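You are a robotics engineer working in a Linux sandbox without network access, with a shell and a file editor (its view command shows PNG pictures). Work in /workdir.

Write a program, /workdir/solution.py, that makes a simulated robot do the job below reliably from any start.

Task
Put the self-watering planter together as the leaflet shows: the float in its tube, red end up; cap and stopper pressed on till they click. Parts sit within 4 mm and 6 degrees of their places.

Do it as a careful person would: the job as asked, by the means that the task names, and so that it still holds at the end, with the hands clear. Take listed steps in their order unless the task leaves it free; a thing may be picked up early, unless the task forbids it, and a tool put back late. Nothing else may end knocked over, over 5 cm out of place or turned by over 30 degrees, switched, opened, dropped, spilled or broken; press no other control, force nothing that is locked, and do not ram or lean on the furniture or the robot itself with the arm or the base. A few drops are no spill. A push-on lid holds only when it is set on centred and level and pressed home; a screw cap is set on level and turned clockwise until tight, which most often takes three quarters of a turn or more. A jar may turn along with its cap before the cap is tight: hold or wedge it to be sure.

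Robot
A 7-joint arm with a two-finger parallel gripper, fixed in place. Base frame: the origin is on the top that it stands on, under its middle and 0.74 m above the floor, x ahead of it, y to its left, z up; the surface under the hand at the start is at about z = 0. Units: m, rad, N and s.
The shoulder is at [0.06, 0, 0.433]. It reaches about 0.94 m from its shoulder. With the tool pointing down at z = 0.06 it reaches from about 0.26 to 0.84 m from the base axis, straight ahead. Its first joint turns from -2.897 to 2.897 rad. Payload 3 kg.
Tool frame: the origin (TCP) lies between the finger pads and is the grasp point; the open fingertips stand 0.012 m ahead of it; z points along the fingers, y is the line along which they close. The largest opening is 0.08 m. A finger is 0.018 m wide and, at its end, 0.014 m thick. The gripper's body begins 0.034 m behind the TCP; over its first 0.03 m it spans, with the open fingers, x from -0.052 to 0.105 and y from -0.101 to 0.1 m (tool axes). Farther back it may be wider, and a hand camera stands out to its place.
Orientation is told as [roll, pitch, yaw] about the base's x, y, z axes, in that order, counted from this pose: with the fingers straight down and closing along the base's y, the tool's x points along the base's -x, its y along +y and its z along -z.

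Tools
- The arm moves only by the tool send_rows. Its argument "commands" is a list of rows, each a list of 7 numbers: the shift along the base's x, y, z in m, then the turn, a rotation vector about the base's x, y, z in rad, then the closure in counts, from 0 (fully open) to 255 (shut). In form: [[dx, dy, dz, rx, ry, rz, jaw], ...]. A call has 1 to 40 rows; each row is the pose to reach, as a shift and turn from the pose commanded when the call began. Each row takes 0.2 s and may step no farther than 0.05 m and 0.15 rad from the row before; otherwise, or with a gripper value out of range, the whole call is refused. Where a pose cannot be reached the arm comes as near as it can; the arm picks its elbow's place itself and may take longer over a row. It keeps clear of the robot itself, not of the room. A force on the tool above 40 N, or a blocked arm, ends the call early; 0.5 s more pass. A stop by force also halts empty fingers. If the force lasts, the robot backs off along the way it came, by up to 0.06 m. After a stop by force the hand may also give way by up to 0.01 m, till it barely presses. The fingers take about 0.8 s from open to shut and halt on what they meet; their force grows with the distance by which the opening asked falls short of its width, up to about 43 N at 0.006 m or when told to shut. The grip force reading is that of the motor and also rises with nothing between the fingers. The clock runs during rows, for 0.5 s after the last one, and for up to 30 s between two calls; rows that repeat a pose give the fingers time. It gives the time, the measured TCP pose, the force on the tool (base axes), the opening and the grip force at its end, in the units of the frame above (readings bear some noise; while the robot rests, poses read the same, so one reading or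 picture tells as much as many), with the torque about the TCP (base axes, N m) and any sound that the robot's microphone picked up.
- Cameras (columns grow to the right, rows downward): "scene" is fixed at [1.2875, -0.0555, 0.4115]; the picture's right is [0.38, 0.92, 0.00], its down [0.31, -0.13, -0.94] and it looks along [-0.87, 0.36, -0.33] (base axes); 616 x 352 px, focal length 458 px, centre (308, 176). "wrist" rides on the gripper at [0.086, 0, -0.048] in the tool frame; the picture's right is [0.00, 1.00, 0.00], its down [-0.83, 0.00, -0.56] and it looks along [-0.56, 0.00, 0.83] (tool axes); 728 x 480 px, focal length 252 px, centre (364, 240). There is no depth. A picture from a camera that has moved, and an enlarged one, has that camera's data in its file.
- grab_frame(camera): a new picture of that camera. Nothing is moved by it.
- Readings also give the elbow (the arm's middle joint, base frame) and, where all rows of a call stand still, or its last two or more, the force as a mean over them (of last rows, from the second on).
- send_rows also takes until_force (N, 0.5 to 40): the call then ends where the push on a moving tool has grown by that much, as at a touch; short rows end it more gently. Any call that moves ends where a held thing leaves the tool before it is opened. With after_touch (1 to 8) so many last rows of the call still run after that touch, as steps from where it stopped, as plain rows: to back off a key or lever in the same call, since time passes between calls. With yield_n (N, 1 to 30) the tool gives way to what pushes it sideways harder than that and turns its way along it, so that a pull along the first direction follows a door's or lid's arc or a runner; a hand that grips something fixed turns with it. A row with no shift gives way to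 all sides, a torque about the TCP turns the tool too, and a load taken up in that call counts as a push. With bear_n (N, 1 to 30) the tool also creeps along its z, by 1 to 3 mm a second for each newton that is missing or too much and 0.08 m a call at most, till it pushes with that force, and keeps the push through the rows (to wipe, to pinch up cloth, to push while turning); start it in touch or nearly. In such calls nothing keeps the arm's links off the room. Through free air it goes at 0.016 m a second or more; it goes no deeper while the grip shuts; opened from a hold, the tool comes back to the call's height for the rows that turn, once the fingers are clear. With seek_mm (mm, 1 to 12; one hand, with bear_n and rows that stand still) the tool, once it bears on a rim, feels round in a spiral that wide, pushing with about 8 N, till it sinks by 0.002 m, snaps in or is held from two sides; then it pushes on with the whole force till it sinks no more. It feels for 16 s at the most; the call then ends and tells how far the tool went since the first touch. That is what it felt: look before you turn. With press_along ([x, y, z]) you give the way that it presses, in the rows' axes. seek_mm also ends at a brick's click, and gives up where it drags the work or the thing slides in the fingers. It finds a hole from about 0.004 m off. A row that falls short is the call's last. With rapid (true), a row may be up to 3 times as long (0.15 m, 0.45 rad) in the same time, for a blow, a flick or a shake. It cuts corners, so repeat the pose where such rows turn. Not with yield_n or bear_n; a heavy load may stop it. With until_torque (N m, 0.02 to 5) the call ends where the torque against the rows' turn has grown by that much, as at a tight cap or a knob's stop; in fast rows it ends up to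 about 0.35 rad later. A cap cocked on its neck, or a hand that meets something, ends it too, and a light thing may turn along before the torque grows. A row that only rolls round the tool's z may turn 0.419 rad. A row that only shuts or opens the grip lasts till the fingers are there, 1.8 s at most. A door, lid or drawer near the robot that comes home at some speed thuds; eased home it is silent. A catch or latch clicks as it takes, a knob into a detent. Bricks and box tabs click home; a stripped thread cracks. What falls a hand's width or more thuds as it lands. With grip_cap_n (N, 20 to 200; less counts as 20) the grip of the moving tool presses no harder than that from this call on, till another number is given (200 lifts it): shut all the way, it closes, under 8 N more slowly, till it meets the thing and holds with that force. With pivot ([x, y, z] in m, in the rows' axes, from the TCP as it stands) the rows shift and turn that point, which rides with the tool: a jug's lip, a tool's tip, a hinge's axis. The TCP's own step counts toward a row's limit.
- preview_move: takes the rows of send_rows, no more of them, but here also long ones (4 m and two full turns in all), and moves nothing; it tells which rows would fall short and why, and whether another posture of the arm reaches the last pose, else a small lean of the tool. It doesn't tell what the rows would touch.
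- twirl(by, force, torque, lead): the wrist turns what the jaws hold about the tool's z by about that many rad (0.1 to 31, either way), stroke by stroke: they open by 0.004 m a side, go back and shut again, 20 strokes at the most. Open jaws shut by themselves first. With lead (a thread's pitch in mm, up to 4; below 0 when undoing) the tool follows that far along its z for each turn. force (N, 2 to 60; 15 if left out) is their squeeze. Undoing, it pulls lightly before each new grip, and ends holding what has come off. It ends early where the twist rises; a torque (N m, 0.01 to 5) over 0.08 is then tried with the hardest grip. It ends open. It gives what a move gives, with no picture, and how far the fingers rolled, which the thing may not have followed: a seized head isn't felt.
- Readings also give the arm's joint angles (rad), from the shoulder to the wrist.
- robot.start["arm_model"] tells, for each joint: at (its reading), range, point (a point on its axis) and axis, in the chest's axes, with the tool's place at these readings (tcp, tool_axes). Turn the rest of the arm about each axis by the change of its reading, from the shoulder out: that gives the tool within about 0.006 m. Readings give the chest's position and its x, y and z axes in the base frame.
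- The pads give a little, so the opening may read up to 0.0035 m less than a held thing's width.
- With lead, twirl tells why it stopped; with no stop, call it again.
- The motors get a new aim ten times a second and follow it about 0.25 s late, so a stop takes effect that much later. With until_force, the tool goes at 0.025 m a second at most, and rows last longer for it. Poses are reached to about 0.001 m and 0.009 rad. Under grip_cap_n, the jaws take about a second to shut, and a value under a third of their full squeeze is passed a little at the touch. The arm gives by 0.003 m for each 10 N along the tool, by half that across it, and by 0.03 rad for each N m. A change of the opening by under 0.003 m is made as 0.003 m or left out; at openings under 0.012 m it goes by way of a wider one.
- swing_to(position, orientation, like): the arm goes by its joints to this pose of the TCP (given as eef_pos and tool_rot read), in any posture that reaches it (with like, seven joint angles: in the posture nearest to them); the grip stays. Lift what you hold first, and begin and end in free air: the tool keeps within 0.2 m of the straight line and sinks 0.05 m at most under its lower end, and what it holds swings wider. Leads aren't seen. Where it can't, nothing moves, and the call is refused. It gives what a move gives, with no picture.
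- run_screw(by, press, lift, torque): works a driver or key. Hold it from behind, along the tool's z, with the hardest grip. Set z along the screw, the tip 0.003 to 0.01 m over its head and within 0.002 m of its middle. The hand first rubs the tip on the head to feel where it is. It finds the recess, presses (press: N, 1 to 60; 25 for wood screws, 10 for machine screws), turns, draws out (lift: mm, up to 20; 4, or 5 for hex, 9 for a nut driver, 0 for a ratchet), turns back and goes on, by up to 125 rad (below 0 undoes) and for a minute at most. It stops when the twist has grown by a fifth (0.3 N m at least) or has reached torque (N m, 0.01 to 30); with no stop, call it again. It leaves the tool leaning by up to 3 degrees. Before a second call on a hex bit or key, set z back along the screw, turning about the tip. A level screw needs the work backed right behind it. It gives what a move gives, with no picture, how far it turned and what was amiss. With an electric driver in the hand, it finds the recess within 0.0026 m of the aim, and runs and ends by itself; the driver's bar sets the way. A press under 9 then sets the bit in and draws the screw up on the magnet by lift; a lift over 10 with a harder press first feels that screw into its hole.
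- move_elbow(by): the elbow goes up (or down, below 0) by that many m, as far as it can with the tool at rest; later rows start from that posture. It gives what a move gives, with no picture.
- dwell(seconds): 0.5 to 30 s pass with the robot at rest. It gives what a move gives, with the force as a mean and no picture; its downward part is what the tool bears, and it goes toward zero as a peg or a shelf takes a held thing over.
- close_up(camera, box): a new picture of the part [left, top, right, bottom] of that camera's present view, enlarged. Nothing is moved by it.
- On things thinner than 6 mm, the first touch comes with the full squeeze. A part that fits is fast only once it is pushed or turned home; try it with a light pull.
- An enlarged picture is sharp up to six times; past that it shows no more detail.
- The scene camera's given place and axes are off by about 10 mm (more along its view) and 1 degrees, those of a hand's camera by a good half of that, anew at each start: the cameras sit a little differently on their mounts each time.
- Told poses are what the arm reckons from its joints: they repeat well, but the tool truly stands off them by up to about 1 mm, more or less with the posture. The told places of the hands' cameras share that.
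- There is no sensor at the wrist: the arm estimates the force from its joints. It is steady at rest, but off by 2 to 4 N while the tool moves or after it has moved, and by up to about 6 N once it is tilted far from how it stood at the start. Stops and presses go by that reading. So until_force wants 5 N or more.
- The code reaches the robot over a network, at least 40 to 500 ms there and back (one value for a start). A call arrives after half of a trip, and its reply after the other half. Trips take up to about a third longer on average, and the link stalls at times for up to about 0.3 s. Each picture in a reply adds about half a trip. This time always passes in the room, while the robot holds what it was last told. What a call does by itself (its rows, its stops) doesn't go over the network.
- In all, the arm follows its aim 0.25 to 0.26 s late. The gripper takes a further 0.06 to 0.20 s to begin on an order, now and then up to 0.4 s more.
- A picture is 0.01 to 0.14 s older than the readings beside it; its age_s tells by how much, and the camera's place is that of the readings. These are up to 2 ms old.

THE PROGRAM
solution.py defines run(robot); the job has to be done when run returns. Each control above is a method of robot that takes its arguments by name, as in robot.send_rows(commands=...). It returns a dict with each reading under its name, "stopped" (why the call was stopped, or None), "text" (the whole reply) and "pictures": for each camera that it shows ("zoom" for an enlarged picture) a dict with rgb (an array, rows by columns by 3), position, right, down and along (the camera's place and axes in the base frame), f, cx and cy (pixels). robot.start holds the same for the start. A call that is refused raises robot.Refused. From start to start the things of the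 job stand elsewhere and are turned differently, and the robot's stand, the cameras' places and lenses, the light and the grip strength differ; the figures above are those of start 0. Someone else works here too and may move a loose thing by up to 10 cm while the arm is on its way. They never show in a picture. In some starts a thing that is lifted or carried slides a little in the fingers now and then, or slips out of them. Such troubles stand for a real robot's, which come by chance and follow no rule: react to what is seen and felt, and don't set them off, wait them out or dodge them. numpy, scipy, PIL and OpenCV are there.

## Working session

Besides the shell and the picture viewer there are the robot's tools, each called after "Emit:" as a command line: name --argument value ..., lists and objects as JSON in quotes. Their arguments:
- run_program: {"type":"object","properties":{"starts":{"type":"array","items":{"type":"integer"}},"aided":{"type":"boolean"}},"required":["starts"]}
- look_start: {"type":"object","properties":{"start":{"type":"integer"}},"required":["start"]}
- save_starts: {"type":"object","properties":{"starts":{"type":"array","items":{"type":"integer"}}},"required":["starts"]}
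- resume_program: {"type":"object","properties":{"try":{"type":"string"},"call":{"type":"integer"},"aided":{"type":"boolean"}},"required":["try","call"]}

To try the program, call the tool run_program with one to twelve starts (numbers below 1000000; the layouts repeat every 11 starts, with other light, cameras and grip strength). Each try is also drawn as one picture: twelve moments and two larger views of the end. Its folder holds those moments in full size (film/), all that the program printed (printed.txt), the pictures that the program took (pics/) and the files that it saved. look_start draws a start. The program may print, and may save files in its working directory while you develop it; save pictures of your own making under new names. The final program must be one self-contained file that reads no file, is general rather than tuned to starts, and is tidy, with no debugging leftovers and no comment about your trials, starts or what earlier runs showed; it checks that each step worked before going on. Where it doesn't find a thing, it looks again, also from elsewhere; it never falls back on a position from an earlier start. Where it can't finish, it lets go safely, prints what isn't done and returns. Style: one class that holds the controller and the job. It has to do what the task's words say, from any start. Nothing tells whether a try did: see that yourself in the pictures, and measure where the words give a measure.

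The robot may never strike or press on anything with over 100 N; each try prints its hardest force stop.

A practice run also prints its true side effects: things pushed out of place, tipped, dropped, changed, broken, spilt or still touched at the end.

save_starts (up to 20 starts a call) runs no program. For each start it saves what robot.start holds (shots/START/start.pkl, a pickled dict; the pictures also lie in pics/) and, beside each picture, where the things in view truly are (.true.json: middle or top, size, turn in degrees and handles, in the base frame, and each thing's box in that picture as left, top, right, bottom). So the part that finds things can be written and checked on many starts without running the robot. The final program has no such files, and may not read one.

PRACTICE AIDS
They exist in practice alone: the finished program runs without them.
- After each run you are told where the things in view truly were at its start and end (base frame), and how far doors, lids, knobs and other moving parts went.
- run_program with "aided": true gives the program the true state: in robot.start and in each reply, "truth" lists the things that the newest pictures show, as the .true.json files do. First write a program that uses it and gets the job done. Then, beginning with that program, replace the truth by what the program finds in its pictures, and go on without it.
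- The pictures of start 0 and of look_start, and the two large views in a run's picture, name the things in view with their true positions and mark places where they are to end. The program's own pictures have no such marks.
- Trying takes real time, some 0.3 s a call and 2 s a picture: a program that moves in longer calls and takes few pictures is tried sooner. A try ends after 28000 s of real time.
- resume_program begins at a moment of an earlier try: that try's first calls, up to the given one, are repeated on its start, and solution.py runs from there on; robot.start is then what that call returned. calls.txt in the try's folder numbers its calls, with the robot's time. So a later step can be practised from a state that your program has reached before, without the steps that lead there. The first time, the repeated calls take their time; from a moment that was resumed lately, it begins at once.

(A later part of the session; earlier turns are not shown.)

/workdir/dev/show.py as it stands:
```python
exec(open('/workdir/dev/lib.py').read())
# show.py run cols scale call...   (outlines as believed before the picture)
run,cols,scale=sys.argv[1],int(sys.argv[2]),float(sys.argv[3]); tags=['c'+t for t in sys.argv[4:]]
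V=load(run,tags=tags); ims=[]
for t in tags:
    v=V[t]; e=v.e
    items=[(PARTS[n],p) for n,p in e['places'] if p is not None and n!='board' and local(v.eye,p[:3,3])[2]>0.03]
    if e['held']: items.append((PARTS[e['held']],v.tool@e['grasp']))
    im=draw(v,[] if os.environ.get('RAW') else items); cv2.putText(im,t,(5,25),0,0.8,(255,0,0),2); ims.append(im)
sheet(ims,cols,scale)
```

```bash
cd /workdir; cat src/d_job.py | tail -n +421
```

```text
        known = np.vstack([ROBOT_SKIN] + [apply(item.place, item.part.skin) for item in self.things if not item.missing])
        points = points[cKDTree(known[:, :2]).query(points[:, :2])[0] > 0.04]
        columns = [points[points[:, 2] > drop] - drop * UP for drop in np.arange(0, 0.4, 0.025)]
        return np.unique(np.round(np.vstack(columns) / 0.012), axis=0) * 0.012

    def find(self, item):
        """Looks for a loose thing, however it lies: from above its last place, then from round about."""
        if item.place is None:
            self.survey()
            return not item.missing
        kind, last = item.part, apply(item.place, item.part.middle) * [1, 1, 0]
        item.missing, self.lowest = True, 0.16
        for shift in ((0, 0), (0, -0.12), (0.14, 0), (-0.14, 0), (0, 0.1), (0, -0.26), (0.2, -0.2), (-0.2, -0.2)):
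            point = last + self.row[:3, :2] @ shift
            if not self.hover_over(point, 0.3):
                continue
            views = [self.look()]
            found = [entry for rests in (standing(kind), *fallen(kind))
                     for entry in self.candidates(views[0], item, point, 0.16, rests)[:3] if entry[0] > 0.5 * kind.sure]
            if not found:
                continue
            point = apply(max(found, key=lambda entry: entry[0])[1], kind.middle)
            if self.hover_over(point, 0.24, self.pose[3] + np.pi / 2 * np.sign(azimuth(point) + 0.8 - self.pose[3]), 0.1):
                views.append(self.look())
            quality, place = max((locate(views, kind, place) for _, place in found), key=lambda entry: entry[0])
            if quality > 0.85 * kind.sure:
                item.place, item.missing = place, False
                break
        self.lowest = 0.0
        return not item.missing

    def find_planter(self):
        """Measures the trough from above, by its deck once that is in; it looks farther where it was moved."""
        base = self.deck if self.deck.carrier else self.trough
        looks = base.part.seated
        for distance, yaw in ((0.25, None), (0.34, heading(base.place)), (0.3, heading(base.place) + np.pi)):
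            if not self.hover_over(np.r_[base.place[:2, 3], 0.07], distance, yaw):
                continue
            view = self.uncovered(self.look(), base)
            place = align([view], looks, base.place, (0.005, 0.005, 0, 0, 0, 0.03))
            found = [(support(view, looks, place), place)]
            if found[0][0] < 0.7:
                level = base.place[2, 3]
                found += [(quality, settled(view, looks, place, level)) for quality, place in
                          detect(view, looks, standing(looks), base.place[:3, 3], 0.14, lambda point: level)]
            quality, place = max(found, key=lambda entry: entry[0])
            if quality > 0.5:
                place = place @ upright(0, 0, 0, np.pi * (abs(wrap(heading(place) - heading(base.place))) > np.pi / 2))
                self.shift_assembly(self.trough, place @ np.linalg.inv(base.place) @ self.trough.place)
                return True
        return False

    def uncovered(self, view, carrier):
        """The view, knowing what the load and the things built into a carrier hide of it."""
        covers = [(item.place, item.part.bounds) for item in self.things if item.carrier and carrier.part is DECK
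                  and item.part in (BASKET, SEEDLING, STOPPER, TUBE)]
        return screened(view, covers + ([(self.load_place(), self.held.part.bounds)] if self.held else []))

    def shift_assembly(self, base, place):
        """Puts a thing at a new place, along with all that is built into it."""
        change = place @ np.linalg.inv(base.place)
        for item in self.things:
            if item.carrier is base:
                self.shift_assembly(item, change @ item.place)
        base.place = place

    def sight_carrier(self, view, carrier):
        """Refines the place of what a part goes into; False where the view doesn't show it there."""
        view, looks = self.uncovered(view, carrier), carrier.part.seated
        place = align([view], looks, carrier.place, (0.004, 0.004, 0, 0, 0, 0.02 * bool(looks.symmetry)))
        line = outline(view, looks, place)
        seen = len(line.points) > 20 and support(view, looks, place) > 0.45 * min(1, line.share / 0.6)
        if carrier.part is TROUGH:
            return seen and norm(place[:3, 3] - carrier.place[:3, 3]) < 0.006
        if seen:
            self.shift_assembly(carrier, place)
        return seen

    def sight_load(self, view):
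        """Measures how the held thing lies in the fingers."""
        kind, tool = self.held.part, tool_frame(self.pose)
        give = (0.002, 0.0005, 0.002, 0.01, 0.03, 0.03) if kind is DECK else (0.002, 0.0005, 0.002, 0, 0.03, 0)
        fits = [align([view], kind, self.load_place(), give, reach, tool) for reach in (0.003, 0.012)]
        quality = [support(view, kind, fit) for fit in fits]
        self.grasp = np.linalg.inv(tool) @ fits[int(quality[1] > quality[0] + 0.05)]

    # ------------------------------------------------------------ handling

    def pick(self, item, targets):
        """Takes a thing with a hold that suits one of the seats; returns that seat once the thing is lifted."""
        for _ in range(5):
            plans = ((target, self.plan(item, target)) for target in targets(item))
            target, hold = next((plan for plan in plans if plan[1]), (None, None))
            if hold is None:
                return None
            before = [(other, other.place) for other in self.things if not other.missing]
            grasped = item.place
            self.grip(hold.opening)
            if not self.follow(hold.route):
                continue
            if id(item) not in self.refresh(self.look()) and not self.find(item):
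                return None
            if any(displacement(other.part, place, other.place) > 0.005 for other, place in before):
                continue
            shift = apply(item.place, item.part.tips * UP) - apply(grasped, item.part.tips * UP)
            route = [shifted(hold.hover, shift)]
            if norm(self.pose - hold.hover) > 1e-6:
                route = self.route_to(route[0])
            if not route or not self.follow(route):
                continue
            if self.move([shifted(hold.pose, shift)], 0.005, until_force=8) and self.between_fingers(item):
                self.grip(0)
                if abs(self.reading['finger_gap'] + 0.0015 - item.part.width) < 0.005:
                    self.held, self.grasp = item, hold.grasp
                    self.move([shifted(pose, shift) for pose in hold.lift], 0.012)
                    return target
                self.grip(hold.opening)
            self.move([shifted(self.pose, 0.055 * hold.way)], 0.015)
        return None

    def between_fingers(self, item):
        view = self.look()
        place = align([view], item.part, item.place, (0.002, 0.002, 0, 0, 0, 0.02 * bool(item.part.symmetry)), 0.003)
        return norm(place[:3, 3] - item.place[:3, 3]) < 0.004 and (
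            contrast(view, item.part, place)[0] > 0.08 or support(view, item.part, place) > 0.3)

    def insert(self, target):
        """Lowers the held thing into its seat and lets go of it there; False where it is still in the hand or lost."""
        item, carrier, sought = self.held, target.carrier, False
        for miss in [(0, 0, 0)] * 3 + list(ring(0.002, 0, count=6)):
            release = self.bring_over(target)
            if not self.held:
                return False
            if release is None:
                continue
            around = [apply(self.load_place(), corners(item.part.bounds))]
            around += [apply(carrier.place, corners(carrier.part.bounds))] if carrier else []
            view = self.look(np.vstack(around))
            self.sight_load(view)
            if carrier and not self.sight_carrier(view, carrier) and not sought:
                sought = True
                self.find_planter()
                continue
            place = frame(miss) @ seat_place(target, release.spin)
            home = pose_of(place @ np.linalg.inv(self.grasp), self.pose[3])
            if norm((home - release.pose)[3:]) < 0.15 and self.lower(target, home, release.drop):
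                item.place = frame((self.pose - home)[:3] * [1, 1, 0]) @ place
                self.let_go(release.way)
                return True
            if not self.held:
                return False
            self.move([np.r_[self.pose[:2], max(self.pose[2], release.hover[2]), self.pose[3:]]], 0.01)
        return False

    def bring_over(self, target):
        """Carries the held thing to just over its seat; returns the release that it is ready for."""
        releases = self.releases(self.held, self.grasp, target, self.pose[3])[:8] if self.held else []
        for release in releases:
            route = self.route_to(release.hover, [release.pose])
            if route:
                return release if self.follow(route) else None
        return None

    def lower(self, target, home, drop):
        """Takes the held thing down till it is home, or as near as it is to be let go; False where it met a rim."""
        self.clicked = False
        if not self.move([shifted(home, (target.depth + above) * UP) for above in (0.018, 0.005)], 0.012):
            return False
        self.move([shifted(home, (drop or -0.003) * UP)], 0.003, until_force=6)
        if self.held and target.clicks:
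            if self.pose[2] - home[2] > 0.7 * target.depth:
                self.send([self.pose] * 2, bear_n=10, seek_mm=3, press_along=[0, 0, -1])
            for force in (12, 20, 30):
                if self.held and not self.clicked and self.pose[2] - home[2] < 0.7 * target.depth:
                    self.move([np.r_[self.pose[:2], home[2] - 0.002 - 0.0004 * force, self.pose[3:]]], 0.001,
                              until_force=force)
            return bool(self.held) and self.clicked
        return bool(self.held) and self.pose[2] - home[2] - drop < 0.003

    def let_go(self, way):
        width, self.held = self.held.part.width, None
        self.grip(width + 0.007)
        self.move([shifted(self.pose, way * distance) for distance in (0.02, 0.07)], 0.012)

    def put_aside(self):
        """Frees the hand: on the bare table if it can, else by lowering its load till it touches."""
        item = self.held
        for target in self.free_seats(item, self.load_place()):
            if self.held and self.insert(target):
                return
        if self.held:
            self.move([shifted(self.pose, -apply(self.load_place(), item.part.skin)[:, 2].min() * UP)], 0.005, until_force=6)
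        if self.held:
            item.place, item.missing = self.load_place(), True
            self.let_go(UP)

    def inspect(self, item, target):
        """Whether a thing sits in its seat, as seen from where the hand is, or else from above."""
        looks, place = item.part.seated, seat_place(target)
        for attempt in range(3):
            if attempt and not self.hover_over(apply(place, item.part.bounds[0].sum(0) * UP), 0.17,
                                               self.pose[3] + np.pi / 2 * (attempt - 1), 0.4 / attempt):
                continue
            view = self.look()
            spins = np.arange(12) * np.pi / 12 if item.part is SEEDLING else [0]
            start = max((item.place @ upright(0, 0, 0, spin) for spin in spins),
                        key=lambda spun: contrast(view, looks, spun)[0])
            fit = align([view], looks, start, (0.002, 0.002, 0.0005, 0, 0, 0.1 * bool(looks.symmetry)), 0.003)
            if support(view, looks, fit) > 0.35 and norm(fit[:3, 3] - place[:3, 3]) < 0.005:
                if looks.symmetry:
                    item.place = fit
                return not looks.symmetry or abs(wrap(heading(fit) - heading(place), looks.symmetry)) < 0.1
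        item.missing = True
        return False

    def build_in(self, target):
        """One step of the leaflet; True once a thing sits in the seat."""
        item, failed = None, set()
        for _ in range(10):
            if item is None or id(item) in failed:
                item = min((other for other in self.things if other.part is target.part and not other.carrier),
                           key=lambda other: (id(other) in failed, other.missing or norm(other.place[:2, 3])))
            goal = (not item.missing or self.find(item)) and self.pick(
                item, lambda item: [target, *self.free_seats(item, item.place)])
            if not goal:
                if id(item) in failed:
                    return False
                failed.add(id(item))
            elif self.held and self.insert(goal) and goal is target and self.inspect(item, target):
                item.carrier, target.filled = target.carrier, item
                return True
            if self.held:
                self.put_aside()
        return False

    def steps(self):
        """The seats in the order of the leaflet."""
        yield seat(DECK, self.trough, (0, 0, 0.058), 0.012)
        yield seat(STOPPER, self.deck, (0, 0, 0.015), 0.009, clicks=True)
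        yield seat(TUBE, self.deck, (GAUGE_HOLE, 0, -0.048), 0.053)
        yield seat(FLOAT, self.tube, (0, 0, 0.004), 0.1, (0.027, 0.045))
        yield seat(CAP, self.tube, (0, 0, 0.094), 0.01, clicks=True)
        baskets = [seat(BASKET, self.deck, (x, 0, -0.03), 0.035, (0, 0.003)) for x in BASKET_HOLES]
        yield from baskets
        for basket in baskets:
            basket.filled.place = self.deck.place @ frame(local(self.deck.place, basket.filled.place[:3, 3]))
            yield seat(SEEDLING, basket.filled, (0, 0, 0.004), 0.042, (0, 0.018))

    def run(self):
        self.survey()
        if self.trough.missing or not self.find_planter():
            print('Not done: the trough was not found, so nothing is assembled.')
            return
        if not self.board.missing and local(self.trough.place, self.board.place[:3, 3])[0] < 0:
            self.trough.place = self.trough.place @ upright(0, 0, 0, np.pi)
        for target in self.steps():
            if not self.build_in(target):
                print(f'Not done: the {target.part.name} is not in its place, nor is what follows it in the leaflet.')
                break
        self.hover_over(self.trough.place[:3, 3], 0.36)


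def run(robot):
    PlanterAssembler(robot).run()
```

```bash
cd /workdir; cat src/c_vision.py; cat dev/trace.py; cat dev/tr.sh; cat mk.sh
```

```text
# ---------------------------------------------------------------- vision

# How much a pixel looks like a colour, from its log(red/green), log(blue/green) and brightness.
COLOURS = {
    'teal': lambda r, b, v: ramp(r, -0.04, -0.2) * ramp(b, 0.33, 0.22) * ramp(b, -0.3, -0.18),
    'clay': lambda r, b, v: ramp(r + 0.35 * b, 0.05, 0.12) * ramp(r - b, 0.25, 0.5) * ramp(r, 0.85, 0.7),
    'wood': lambda r, b, v: ramp(r - b, 0.08, 0.2) * ramp(r, 0.3, 0.24) * ramp(r, -0.04, 0.02),
    'blue': lambda r, b, v: ramp(r, -0.2, -0.45) * ramp(b, 0.15, 0.3),
    'green': lambda r, b, v: ramp(r, -0.04, -0.16) * ramp(b, -0.1, -0.24),
    'red': lambda r, b, v: ramp(r, 0.5, 0.9),
    'pink': lambda r, b, v: ramp(r + b, 0.08, 0.25),
    'black': lambda r, b, v: ramp(v, 85, 45) * ramp(abs(r - b), 0.45, 0.2) * ramp(abs(r), 0.3, 0.15),
    'soil': lambda r, b, v: ramp(r + 0.35 * b, 0.09, 0.17) * ramp(r + b, -0.32, -0.16) * ramp(v, 115, 75),
    'smoke': lambda r, b, v: ramp(b - r, -0.2, 0.0) * ramp(b - r, 0.35, 0.22) * ramp(v, 45, 70),
}


def colour_cast(rgb):
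    """The gains that make the nearly grey pixels of a picture grey."""
    pixels = rgb[::4, ::4].reshape(-1, 3) + 1.0
    grey = pixels[(np.ptp(pixels, axis=1) < 0.22 * pixels.max(1)) & (pixels.min(1) > 70)]
    return 1 / np.median(grey / grey.mean(1, keepdims=True), axis=0)


def make_view(picture, gains, mount):
    """A picture with its camera; told is the camera's given frame, eye the corrected one."""
    axes = np.stack([picture['right'], picture['down'], picture['along']], 1)
    told = frame(picture['position'], Rotation.from_matrix(axes).as_matrix())
    exposure = np.clip(165 / np.percentile(picture['rgb'][::4, ::4].mean(-1), 85), 1, 2)
    height, width = picture['rgb'].shape[:2]
    return SimpleNamespace(rgb=(picture['rgb'] * gains * exposure).astype(np.float32), told=told, eye=told @ mount,
                           f=picture['f'], centre=np.array([picture['cx'], picture['cy']]) - 0.5, maps={},
                           grain=np.sqrt(max(1.0, picture['f'] / 252)), depth=np.full((height // 4, width // 4), 9.0))


def screened(view, bodies):
    """The view, knowing what the bodies (frame, boxes) hide from it."""
    rows, columns = view.depth.shape
    directions = rays(view, np.stack(np.meshgrid(np.arange(columns), np.arange(rows)), -1) * 4 + 1.5)
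    depth = np.full(view.depth.shape, 9.0)
    for place, boxes in bodies:
        start, along = local(place, view.eye[:3, 3]), directions @ place[:3, :3] + 1e-9
        for middle, half in boxes:
            a, b = (middle - half - start) / along, (middle + half - start) / along
            enter, leave = np.minimum(a, b).max(-1), np.maximum(a, b).min(-1)
            depth = np.minimum(depth, np.where((enter < leave) & (enter > 0), enter, 9.0))
    return SimpleNamespace(**{**vars(view), 'depth': np.minimum(view.depth, cv2.erode(depth, np.ones((3, 3))))})


def rays(view, pixels):
    slope = (pixels - view.centre) / view.f
    return np.concatenate([slope, np.ones_like(slope[..., :1])], -1) @ view.eye[:3, :3].T


def project(view, points):
    seen = local(view.eye, points)
    return view.centre + view.f * seen[..., :2] / np.maximum(seen[..., 2:], 0.005)


def in_sight(view, points):
    pixels, depth = project(view, points), local(view.eye, points)[..., 2]
    limit = np.array(view.rgb.shape[1::-1])
    cell = (np.clip(pixels, 0, limit - 1) // 4).astype(int)
    inside = ((pixels > 5) & (pixels < limit - 6)).all(-1)
    return inside & (depth > 0.02) & (depth < view.depth[cell[..., 1], cell[..., 0]])


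def sample(image, pixels):
    flat = pixels.reshape(-1, 2).astype(np.float32)
    padded = np.resize(flat, (len(flat) // 1024 + 1, 1024, 2))
    values = cv2.remap(image, padded, None, cv2.INTER_LINEAR, borderMode=cv2.BORDER_REPLICATE)
    return values.reshape(-1, *image.shape[2:])[:len(flat)].reshape(*pixels.shape[:-1], *image.shape[2:])


def likeness(view, colour):
    if not view.maps:
        smooth = cv2.GaussianBlur(view.rgb, (0, 0), 0.6 * view.grain)
        log = np.log(smooth + 6)
        view.maps['tones'] = log[..., 0] - log[..., 1], log[..., 2] - log[..., 1], smooth.mean(-1)
    if colour not in view.maps:
        view.maps[colour] = COLOURS[colour](*view.maps['tones']).astype(np.float32)
    return view.maps[colour]


def polygon_sides(polygon):
    """Length and outward normal of each side."""
    sides = np.roll(polygon, -1, 0) - polygon
    lengths = norm(sides) + 1e-9
    normals = sides[:, ::-1] * [1, -1] / lengths[:, None]
    return lengths, normals * np.sign(((polygon - polygon.mean(0)) * normals).sum())


def within(polygon, pixels):
    return ((pixels[:, None] - polygon) * polygon_sides(polygon)[1]).sum(-1).max(1) < 0.5


def outline(view, looks, place, count=140):
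    """A silhouette as far as it is in sight: its points, their outward normals in the picture and their colours."""
    loops = []
    for solid, colour in looks.solids:
        points = apply(place, solid)
        hull = cv2.convexHull(project(view, points).astype(np.float32), returnPoints=False)[:, 0]
        loops.append((points[hull], colour, None))
    covers = [project(view, loop[0]) for loop in loops]
    for rims in looks.holes:
        for rim, other in (rims, rims[::-1]):
            loops.append((apply(place, rim), looks.colour, project(view, apply(place, other))))
    spacing = sum(polygon_sides(cover)[0].sum() for cover in covers) / count
    out = []
    for index, (loop, colour, opening) in enumerate(loops):
        lengths, normals = polygon_sides(project(view, loop))
        ends = np.cumsum(lengths)
        along = np.arange(spacing / 2, ends[-1], spacing)
        side = np.searchsorted(ends, along)
        share = ((ends[side] - along) / lengths[side])[:, None]
        points, normals = loop[side] * share + np.roll(loop, -1, 0)[side] * (1 - share), normals[side]
        pixels, keep = project(view, points), np.ones(len(side), bool)
        for other, cover in enumerate(covers):
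            if other != (index if opening is None else 0) and loops[other][1] != 'clear':
                keep &= ~within(cover, pixels)
        if opening is not None:
            keep, normals = keep & within(opening, pixels), -normals
        if looks.sunk and index == 0:
            keep &= ((project(view, points + 0.007 * UP) - pixels) * normals).sum(1) > 0
        out.append((points[keep], normals[keep], np.full(keep.sum(), colour)))
    points, normals, colours = (np.concatenate(column) for column in zip(*out))
    seen = in_sight(view, points)
    return SimpleNamespace(points=points[seen], normals=normals[seen], colours=colours[seen],
                           share=seen.sum() / max(len(seen), 1))


def find_edges(view, line, reach):
    """How far (pixels) the picture's edge lies from each point of an outline, up to reach (m); nan where none shows."""
    unit = view.grain / 2
    steps = int(max(reach * view.f / np.median(local(view.eye, line.points)[:, 2]) / unit, 3)) + 6
    offsets = np.arange(-steps, steps + 1) * unit
    pixels = project(view, line.points)[:, None] + offsets[:, None] * line.normals[:, None]
    sideways = 3 * unit * line.normals[:, None, ::-1] * [1, -1]
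    profile = sum(sample(view.rgb, pixels + k * sideways) for k in (-1, 0, 1)) / 3
    slope = norm(profile[:, 8:-4] - profile[:, 4:-8])
    change = np.ones_like(slope)
    for colour in set(line.colours) - {'clear'}:
        like = sample(likeness(view, colour), pixels[line.colours == colour])
        change[line.colours == colour] = (like[:, :-12] + like[:, 2:-10] - like[:, 12:] - like[:, 10:-2]) / 2
    offsets = offsets[6:-6]
    peak = np.zeros(slope.shape, bool)
    peak[:, 1:-1] = (slope[:, 1:-1] >= slope[:, :-2]) & (slope[:, 1:-1] > slope[:, 2:])
    merit = (peak & (change > 0.3) & (slope > 7)) * change * np.sqrt(slope) * (1 - 0.5 * abs(offsets) / offsets[-1])
    rows, best = np.arange(len(slope)), np.clip(merit.argmax(1), 1, len(offsets) - 2)
    before, at, after = (slope[rows, best + k] for k in (-1, 0, 1))
    fine = 0.5 * (before - after) / np.minimum(before - 2 * at + after, -1e-6)
    return np.where(merit.max(1) > 0, offsets[best] + unit * fine, np.nan)


def support(view, looks, place):
    """The share of a silhouette that the picture bears out; it counts less where little of it is in sight."""
    line = outline(view, looks, place)
    own = line.colours != 'clear'
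    if own.sum() < 12:
        return 0.0
    slack = max(view.grain, 0.001 * view.f / local(view.eye, place[:3, 3])[2])
    return np.mean(abs(find_edges(view, line, 0.0012)[own]) < slack) * min(1, line.share / 0.6)


def edge_terms(view, looks, place, reach):
    """Misfits of an outline, the points they belong to, and how a shift of each point changes its misfit."""
    line = outline(view, looks, place)
    if len(line.points) < 10:
        return np.zeros(0), np.zeros((0, 3)), np.zeros((0, 3))
    misfit = find_edges(view, line, reach)
    found = np.isfinite(misfit)
    seen, normals = local(view.eye, line.points[found]), line.normals[found]
    gradient = np.c_[normals, -(normals * seen[:, :2]).sum(1) / seen[:, 2]] * view.f / seen[:, 2:]
    return misfit[found] / view.grain, line.points[found], gradient @ view.eye[:3, :3].T / view.grain


def motion_terms(points, gradient, pivot):
    gradient = gradient @ pivot[:3, :3]
    return np.c_[gradient, np.cross(local(pivot, points), gradient)]


def nudged(place, pivot, step):
    return pivot @ frame(step[:3], turn(step[3:])) @ np.linalg.inv(pivot) @ place


def robust_step(terms, misfit, give, moved, scale):
    """One reweighted least-squares step; give is how far each unknown is expected to stray from where it began."""
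    terms, step = terms * give, np.zeros(len(give))
    for _ in range(5):
        weighted = terms.T / (1 + ((misfit - terms @ step) / scale) ** 2)
        step = np.linalg.solve(weighted @ terms + np.eye(len(give)), weighted @ misfit - moved / (give + 1e-12))
    return step * give


def align(views, looks, place, give, reach=0.004, pivot=None):
    """Moves a silhouette onto the edges in the views, by shifts and turns in the pivot's frame."""
    pivot = upright(*apply(place, looks.middle)) if pivot is None else pivot
    give, moved = np.array(give, float), np.zeros(6)
    for share in (1, 0.7, 0.4, 0.2, 0.1):
        terms = [edge_terms(view, looks, place, reach * share) for view in views]
        misfit, points, gradient = map(np.concatenate, zip(*terms))
        if len(misfit) > 10:
            step = robust_step(motion_terms(points, gradient, pivot), misfit, give, moved,
                               max(0.4, np.median(abs(misfit))))
            place, moved = nudged(place, pivot, step), moved + step
    return place


def contrast(view, looks, place, shifts=np.zeros((1, 3)), colours=None):
    """How much more a silhouette has its colours inside than outside, for each shift of it."""
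    line = outline(view, looks, place, 60)
    margin = 0.8 * search_step(looks) * line.normals @ view.eye[:3, :2].T
    total, seen = np.zeros(len(shifts)), np.zeros(len(shifts))
    for colour in set(line.colours) & (colours or COLOURS.keys()):
        like, own = likeness(view, colour), line.colours == colour
        points = shifts[:, None] + line.points[own]
        step = sample(like, project(view, points - margin[own])) - sample(like, project(view, points + margin[own]))
        visible = in_sight(view, points)
        total, seen = total + (step * visible).sum(1), seen + visible.sum(1)
    return total / np.maximum(seen, max(12, 0.6 * (line.colours == looks.colour).sum() / max(line.share, 0.01)))


def search_step(looks):
    return np.clip(np.sort(looks.size)[1] / 10, 0.002, 0.008)


def matches(view, looks, rests, near, radius):
    """The places whose silhouettes suit the picture's colours best; rests are the ways to lie at x = y = 0."""
    like, step = likeness(view, looks.colour), search_step(looks)
    line = np.arange(-radius, radius + step, step)
    grid = np.stack(np.meshgrid(near[0] + line, near[1] + line, [0.0]), -1).reshape(-1, 3)
    grid = grid[(abs(project(view, grid + rests[0][2, 3] * UP) - view.centre) < 1.3 * view.centre).all(1)]
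    core = looks.solids[0][0]
    core = (0.8 * core + 0.2 * core.mean(0))[::len(core) // 12 + 1]
    found = []
    for rest in rests:
        filled = sample(like, project(view, grid[:, None] + apply(rest, core))).mean(1)
        cells = grid[np.argsort(-filled)[:min((filled > 0.4).sum(), 5000)]]
        tiles = np.unique(cells // max(0.08, looks.size[0]), axis=0, return_inverse=True)[1].ravel()
        for tile in np.unique(tiles):
            group = cells[tiles == tile]
            scores = contrast(view, looks, frame(group.mean(0)) @ rest, group - group.mean(0), {looks.colour})
            found += [(scores[k], frame(group[k]) @ rest) for k in np.argsort(-scores)[:40] if scores[k] > 0.25]
    best = []
    for _, place in sorted(found, key=lambda entry: -entry[0]):
        if len(best) < 5 and all(norm(apply(place, core.mean(0)) - apply(other, core.mean(0))) > 6 * step
                                 for other in best):
            best.append(place)
    return best


def settled(view, looks, place, level):
    """A place moved along the line of sight till its origin is at that level."""
    ray = apply(place, looks.solids[0][0].mean(0)) - view.eye[:3, 3]
    return frame(ray * (level - place[2, 3]) / ray[2]) @ place


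def detect(view, looks, rests, near, radius, ground=lambda point: 0.0):
    """(support, place) of whatever resembles a part, the best first; ground gives the level under a point."""
    found = []
    for place in matches(view, looks, [frame(ground(near) * UP) @ rest for rest in rests], near, radius):
        place = settled(view, looks, place, place[2, 3] + ground(place[:3, 3]) - ground(near))
        if looks.symmetry and looks.size[0] < 1.2 * looks.size[1]:
            place = max((place @ upright(0, 0, 0, spin) for spin in np.arange(12) * np.pi / 12),
                        key=lambda spun: contrast(view, looks, spun)[0])
        give = (0.01, 0.01, 0.008 * (looks.size[0] > 0.1), 0, 0, 0.2 if looks.symmetry or tilt(place) > 0.5 else 0)
        fits = [align([view], looks, place @ upright(0, 0, 0, flip), give, max(0.004, 0.04 * looks.size[0]))
                for flip in ((0, np.pi) if looks.symmetry else (0,))]
        place = max(fits, key=lambda fit: contrast(view, looks, fit)[0])
        found.append((support(view, looks, place), place))
    return sorted(found, key=lambda entry: -entry[0])


def locate(views, looks, place):
    """(support, place) of a find that is fitted to several views: as it is thought to rest, or else freely."""
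    spin = 0.1 if looks.symmetry or tilt(place) > 0.5 else 0
    resting = align(views, looks, place, (0.005, 0.005, 0, 0, 0, spin), 0.006)
    free = align(views, looks, place, (0.01, 0.01, 0.01, 0.15, 0.15, spin), 0.015)
    quality = [np.mean([support(view, looks, fit) for view in views]) for fit in (resting, free)]
    return (quality[1] - 0.1, free) if quality[1] - 0.1 > quality[0] else (quality[0], resting)


def calibrate(sightings, mount):
    """Fits the camera's mount together with the places of things; sightings are (thing, its views)."""
    give = np.concatenate([[0.005] * 3, [0.01] * 3] + [
        [0.01, 0.01, 0.0001, 0, 0, 0.05 if thing.part.symmetry else 0] for thing, _ in sightings])
    moved = np.zeros(len(give))
    for reach in (0.012, 0.008, 0.005, 0.003, 0.002, 0.001, 0.001):
        terms, misfits = [], []
        for index, (thing, views) in enumerate(sightings, 1):
            for view in views:
                view.eye = view.told @ mount
                misfit, points, gradient = edge_terms(view, thing.part, thing.place, reach)
                rows = np.zeros((len(misfit), len(give)))
                rows[:, :6] = -motion_terms(points, gradient, view.eye)
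                rows[:, 6 * index:6 * index + 6] = motion_terms(points, gradient, thing.place)
                terms.append(rows)
                misfits.append(misfit)
        misfit = np.concatenate(misfits)
        step = robust_step(np.vstack(terms), misfit, give, moved, max(0.5, 1.5 * np.median(abs(misfit))))
        moved += step
        mount = mount @ frame(step[:3], turn(step[3:6]))
        for (thing, _), own in zip(sightings, step[6:].reshape(-1, 6)):
            thing.place = nudged(thing.place, thing.place, own)
    return mount


def raised_points(first, second):
    """Points of textured things that stand above the table, from two views side by side."""
    greys = [np.clip(view.rgb.mean(-1), 0, 255).astype(np.uint8) for view in (first, second)]
    clear = [cv2.resize((view.depth > 8).astype(np.uint8), greys[0].shape[::-1]) for view in (first, second)]
    sift = cv2.SIFT_create(contrastThreshold=0.015, edgeThreshold=15)
    (spots_a, marks_a), (spots_b, marks_b) = map(sift.detectAndCompute, greys, clear)
    if min(len(spots_a), len(spots_b)) < 2 or norm(second.eye[:3, 3] - first.eye[:3, 3]) < 0.03:
        return np.zeros((0, 3))
    pairs = [a for a, b in cv2.BFMatcher().knnMatch(marks_a, marks_b, k=2) if a.distance < 0.75 * b.distance]
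    ray_a = rays(first, np.reshape([spots_a[pair.queryIdx].pt for pair in pairs], (-1, 2)))
    ray_b = rays(second, np.reshape([spots_b[pair.trainIdx].pt for pair in pairs], (-1, 2)))
    base, across = second.eye[:3, 3] - first.eye[:3, 3], np.cross(ray_a, ray_b)
    depth = (np.cross(base, ray_b) * across).sum(1) / (norm(across) ** 2 + 1e-12)
    miss = abs(across @ base) / (norm(across) + 1e-12)
    points = first.eye[:3, 3] + depth[:, None] * ray_a
    points = points[(depth > 0.1) & (depth < 0.7) & (miss < 0.006 * depth) & (points[:, 2] > 0.02)]
    return points[cKDTree(points).query_ball_point(points, 0.03, return_length=True) > 3]


# ---- development only
import pickle, time
_LOG=[]; _T={'truth':[]}
_N={'planter trough':'trough','planter deck':'deck','filler stopper':'stopper','gauge tube':'tube','gauge float':'float','gauge cap':'cap','net basket':'basket','seedling plug':'seedling','seedling board':'board'}
np.set_printoptions(precision=3,suppress=True,linewidth=200)
_F=open('trace.txt','w')
def _p(*a): print(*a,file=_F,flush=True)
def _err(item,place=None):
    place=item.place if place is None else place
    if place is None: return 'None'
    c=apply(place,item.part.middle if item.part is not BOARD else [0,0,.018]); L=[t for t in _T['truth'] if _N.get(t['name'])==item.part.name]
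    if not L: return '%s@%s'%(item.part.name,c)
    t=min(L,key=lambda t:norm(c-t['centre']))
    return '%s@%s err%s'%(item.part.name,c,((c-t['centre'])*1e3).round(1))+(' dyaw%.1f'%np.degrees(wrap(heading(place)-np.radians(t['yaw']),item.part.symmetry)) if item.part.symmetry else '')+' tilt%.1f/%s'%(np.degrees(tilt(place)),t['tilt'])
class _Proxy:
    def __init__(s,r): s._r=r; s.start=r.start; s.Refused=r.Refused; s.n=0
    def __getattr__(s,name):
        def f(**k):
            s.n+=1
            try: r=getattr(s._r,name)(**k)
            except s._r.Refused as e: _p('   #%d REFUSED'%s.n,name,str(e)[:200]); raise
            if r.get('truth') and r.get('pictures'): _T['truth']=r['truth']
            A=_T.get('A')
            if name=='preview_move':
                if r.get('would fall short'): _p('   #%d preview %d rows:'%(s.n,len(k['commands'])),str(r['would fall short'])[:130])
            elif name in('grab_frame','close_up'):
                _LOG.append(dict(tag='c%d'%s.n,pics={k:dict(p,rgb=cv2.imencode('.jpg',p['rgb'],[1,97])[1].tobytes()) for k,p in r['pictures'].items()},gains=A.gains,pos=A.reading['eef_pos'],rot=A.reading['tool_rot'],gap=A.reading['finger_gap'],truth=_T['truth'],mount=A.mount,grasp=A.grasp,held=A.held and A.held.part.name,places=[(t.part.name,t.place) for t in A.things]))
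            else:
                _p('   #%d t%.0f %s'%(s.n,r['time'],name[:5]),np.array(r['eef_pos']),np.array(r['tool_rot'][::-1]).round(2),'gap',r['finger_gap'],'F',r['wrist_force'],'q',np.array(r['joint angles']).round(1),k.get('until_force',''),r.get('heard') or '',(r['stopped'] or '').replace('the force on the tool changed by as much as was asked','touch').split(';')[0][11:120],(r['text'][:300] if 'seek_mm' in k else ''))
            return r
        return f
def _wrap(name,show):
    f=getattr(PlanterAssembler,name)
    def g(self,*a,**k):
        t0=time.process_time(); r=f(self,*a,**k)
        _p(name,'#%d'%self.robot.n,'%.1fs'%(time.process_time()-t0),show(self,r,*a)); return r
    setattr(PlanterAssembler,name,g)
_wrap('study',lambda s,r,*a:(s.mount[:3,3]*1e3).round(1).tolist()+[t.part.name for t in s.things if t.missing])
_wrap('survey',lambda s,r:'\n   '+'\n   '.join(_err(t) for t in s.things))
_wrap('plan',lambda s,r,i,t:(i.part.name,r and (r.pose,round(r.opening,3),r.way,round(r.cost,2))))
_wrap('refresh',lambda s,r,v:[t.part.name for t in s.things if id(t) in r])
_wrap('find',lambda s,r,i:(r,_err(i)))
_wrap('pick',lambda s,r,i,t:(bool(r),i.part.name,'aside' if r and not r.carrier else ''))
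_wrap('find_planter',lambda s,r:(r,_err(s.trough)))
_wrap('put_aside',lambda s,r:'')
_wrap('between_fingers',lambda s,r,i:(r,_err(i)))
_wrap('sight_load',lambda s,r,v:(_err(s.held,tool_frame(s.pose)@s.grasp),round(support(v,s.held.part,tool_frame(s.pose)@s.grasp),2)))
_wrap('sight_carrier',lambda s,r,v,c:(r,_err(c)))
_wrap('insert',lambda s,r,t:(r,t.part.name))
_wrap('lower',lambda s,r,t,h,d:(r,t.part.name,round((s.pose[2]-h[2])*1e3,1),round(d*1e3),h[3:].round(2)))
_wrap('inspect',lambda s,r,i,t:(r,_err(i),(local(t.carrier.place@t.offset,i.place[:3,3])*1e3).round(1)))
for _n in globals().get('_MORE',()): _wrap(_n,lambda s,r,*a:str(r)[:60])
def run(robot):
    A=_T['A']=PlanterAssembler(_Proxy(robot))
    try: A.run()
    finally: pickle.dump(_LOG,open('log.pkl','wb'))
#!/bin/sh
# tr.sh run from to : compact trace between two call numbers
python3 - "$@" <<'P'
import sys,re,glob
a,b=int(sys.argv[2]),int(sys.argv[3]); n=0
for l in open(glob.glob(f'/workdir/runs/{sys.argv[1]}*/trace.txt')[0]):
    m=re.search(r'#(\d+)',l); n=int(m.group(1)) if m else n
    if a<=n<=b and (len(sys.argv)<5 or re.search(sys.argv[4],l)):
        l=l.replace('np.float64','').replace('np.True_','True').replace('np.False_','False').replace('array','').replace('send_','')
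        if 'Q' not in sys.argv: l=re.sub(r' q \[[^\]]*\]','',l)
        print(re.sub(r' +',' ',re.sub(r' t\d+ | \d+\.\ds ',' ',l)).rstrip()[:260])
P
#!/bin/sh
cd /workdir
if [ "$1" = final ]; then cat src/*.py > solution.py; else cat src/*.py dev/trace.py > solution.py; fi
python3 -m py_compile solution.py && wc -l solution.py
```

```bash
cd /workdir; ls runs | tail -8; ls runs/015_start7 runs/015_start7/film; ls start0 start0/pics; ls v | head -50; grep -n 'seedling' runs/015_start4/trace.txt | head -30 | cut -c1-200
```

```text
012_start0
013_start0
014_start0
014_start4
014_start7
015_start1
015_start4
015_start7
runs/015_start7:
calls.txt
film
film.png
log.pkl
pics
printed.txt
solution.py
trace.txt

runs/015_start7/film:
00_0s.png
01_20s.png
02_55s.png
03_84s.png
04_114s.png
05_146s.png
06_176s.png
07_223s.png
08_289s.png
09_367s.png
10_455s.png
11_538s.png
start0:
pics

start0/pics:
000_scene.json
000_scene.png
000_wrist.json
000_wrist.png
a.png
all.py
all_scene.png
all_wrist.png
b.png
mounts.pkl
par.pkl
par2.pkl
src_old
4:study #7 2.2s [-0.8, -1.5, -5.4, 'deck', 'stopper', 'tube', 'seedling']
7:study #12 1.3s [-1.9, -7.1, -1.5, 'stopper', 'tube', 'seedling']
26:   seedling@[0.776 0.314 0.056] err[ 0.6 -1.1 -0. ] dyaw-0.3 tilt0.0/0
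27:   seedling@[0.839 0.314 0.056] err[ 0.9 -1.   0. ] dyaw-4.2 tilt0.0/0
58:refresh #54 0.1s ['stopper', 'cap', 'basket', 'seedling', 'seedling']
91:refresh #75 0.1s ['cap', 'float', 'tube', 'basket', 'basket', 'seedling', 'seedling']
95:refresh #79 0.1s ['cap', 'float', 'tube', 'basket', 'basket', 'seedling', 'seedling']
115:refresh #96 0.1s ['cap', 'float', 'basket', 'basket', 'seedling', 'seedling']
135:refresh #113 0.1s ['cap', 'basket', 'seedling', 'seedling']
185:refresh #148 0.0s ['basket', 'seedling', 'seedling']
189:refresh #152 0.0s ['basket', 'seedling', 'seedling']
206:plan #166 1.7s ('seedling', (array([0.775, 0.314, 0.064, 3.049, 0.62 , 0.   ]), 0.054, array([-0.579,  0.054,  0.814]), np.float64(3.43)))
210:refresh #170 0.0s ['seedling', 'seedling']
211:plan #171 1.6s ('seedling', (array([0.774, 0.314, 0.064, 3.15 , 0.62 , 0.   ]), 0.054, array([-0.581, -0.005,  0.814]), np.float64(3.21)))
214:refresh #174 0.0s ['seedling', 'seedling']
217:between_fingers #177 0.1s (np.True_, 'seedling@[0.775 0.315 0.056] err[ 0.3 -0.3 -0. ] dyaw1.6 tilt0.0/0')
220:pick #179 3.5s (True, 'seedling', '')
222:sight_load #182 0.0s ('seedling@[0.457 0.269 0.146] err[ 0.1 -0.4 -0.7] dyaw1.7 tilt0.7/0', np.float64(0.45))
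226:lower #184 0.0s (np.True_, 'seedling', np.float64(10.8), 11, array([3.33, 0.61, 0.  ]))
229:insert #186 0.4s (True, 'seedling')
230:inspect #187 0.1s (np.False_, 'seedling@[0.459 0.27  0.08 ] err[1.  0.5 0.6] dyaw0.0 tilt0.0/0', array([ 1.7, -0.5, -0.2]))
231:plan #187 2.9s ('seedling', None)
232:plan #187 2.9s ('seedling', None)
233:plan #187 2.9s ('seedling', None)
234:pick #187 8.6s (False, 'seedling', '')
235:plan #187 1.2s ('seedling', None)
239:plan #191 2.5s ('seedling', (array([0.837, 0.315, 0.064, 3.061, 0.62 , 0.   ]), 0.054, array([-0.579,  0.047,  0.814]), np.float64(2.67)))
242:refresh #194 0.0s ['seedling']
245:between_fingers #197 0.1s (np.True_, 'seedling@[0.838 0.315 0.056] err[-0.7 -0.6 -1. ] dyaw5.6 tilt0.0/1')
248:pick #199 3.9s (True, 'seedling', 'aside')
```

```bash
cd /workdir; dev/tr.sh 015_start4 177 200; cat runs/015_start4/printed.txt | head -30; python3 dev/show.py 015_start4 3 1 177 182 187
```

```text
between_fingers #177 (True, 'seedling@[0.775 0.315 0.056] err[ 0.3 -0.3 -0. ] dyaw1.6 tilt0.0/0')
 #178 [0.774 0.315 0.064] [-3.13 0.62 0. ] gap 0.0346 F [0.4, -0.8, 0.3]
 #179 [0.773 0.314 0.099] [-3.13 0.62 0. ] gap 0.0346 F [0.4, -1.4, -2.5]
pick #179 (True, 'seedling', '')
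 #181 [0.456 0.268 0.154] [-2.95 0.62 0. ] gap 0.0346 F [1.3, -1.5, -0.1]
sight_load #182 ('seedling@[0.457 0.269 0.146] err[ 0.1 -0.4 -0.7] dyaw1.7 tilt0.7/0', (0.45))
sight_carrier #182 (True, 'basket@[0.457 0.27 0.052] err[ 0.2 -0.3 0.8] tilt0.0/0')
 #183 [0.456 0.269 0.135] [-2.95 0.61 0. ] gap 0.0346 F [2.6, -1.2, 0.1]
 #184 [0.456 0.269 0.099] [-2.95 0.61 0. ] gap 0.0346 F [0.4, -0.8, -0.2] 6
lower #184 (True, 'seedling', (10.8), 11, ([3.33, 0.61, 0. ]))
 #185 [0.456 0.269 0.099] [-2.95 0.61 0. ] gap 0.0434 F [0.3, -0.8, 0.0]
 #186 [0.415 0.262 0.156] [-2.95 0.61 -0. ] gap 0.0434 F [1.4, -0.7, -0.1]
insert #186 (True, 'seedling')
inspect #187 (False, 'seedling@[0.459 0.27 0.08 ] err[1. 0.5 0.6] dyaw0.0 tilt0.0/0', ([ 1.7, -0.5, -0.2]))
plan #187 ('seedling', None)
plan #187 ('seedling', None)
plan #187 ('seedling', None)
pick #187 (False, 'seedling', '')
plan #187 ('seedling', None)
 #188 preview 9 rows: row 8, 9 (row 8: joint 5 at its end (1 is at the shoulder); short by 0.005 m and 0.0 rad; no clear posture reaches the last pose f
 #189 preview 13 rows: row 12, 13 (row 12: joint 5 at its end (1 is at the shoulder); short by 0.005 m and 0.0 rad; no clear posture reaches the last pos
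 #190 preview 13 rows: row 12, 13 (row 12: joint 5 at its end (1 is at the shoulder); short by 0.005 m and 0.0 rad; no clear posture reaches the last pos
plan #191 ('seedling', (([0.837, 0.315, 0.064, 3.061, 0.62 , 0. ]), 0.054, ([-0.579, 0.047, 0.814]), (2.67)))
 #192 [0.415 0.262 0.156] [-2.95 0.61 0. ] gap 0.0546 F [1.3, -0.7, -0.2]
 #193 [0.805 0.317 0.109] [3.06 0.62 0. ] gap 0.0546 F [0.4, -0.9, -0.4]
refresh #194 ['seedling']
 #195 [0.804 0.318 0.109] [3.06 0.62 0. ] gap 0.0546 F [0.7, -0.7, -0.5]
 #196 [0.837 0.315 0.064] [3.06 0.62 0. ] gap 0.0546 F [0.8, -2.3, -0.3] 8
between_fingers #197 (True, 'seedling@[0.838 0.315 0.056] err[-0.7 -0.6 -1. ] dyaw5.6 tilt0.0/1')
 #198 [0.837 0.315 0.064] [3.06 0.62 0. ] gap 0.0346 F [0.9, -2.3, -0.4]
 #199 [0.837 0.315 0.099] [3.06 0.62 0. ] gap 0.0346 F [0.6, -2.1, -1.2]
pick #199 (True, 'seedling', 'aside')
Not done: the seedling is not in its place, nor is what follows it in the leaflet.
```

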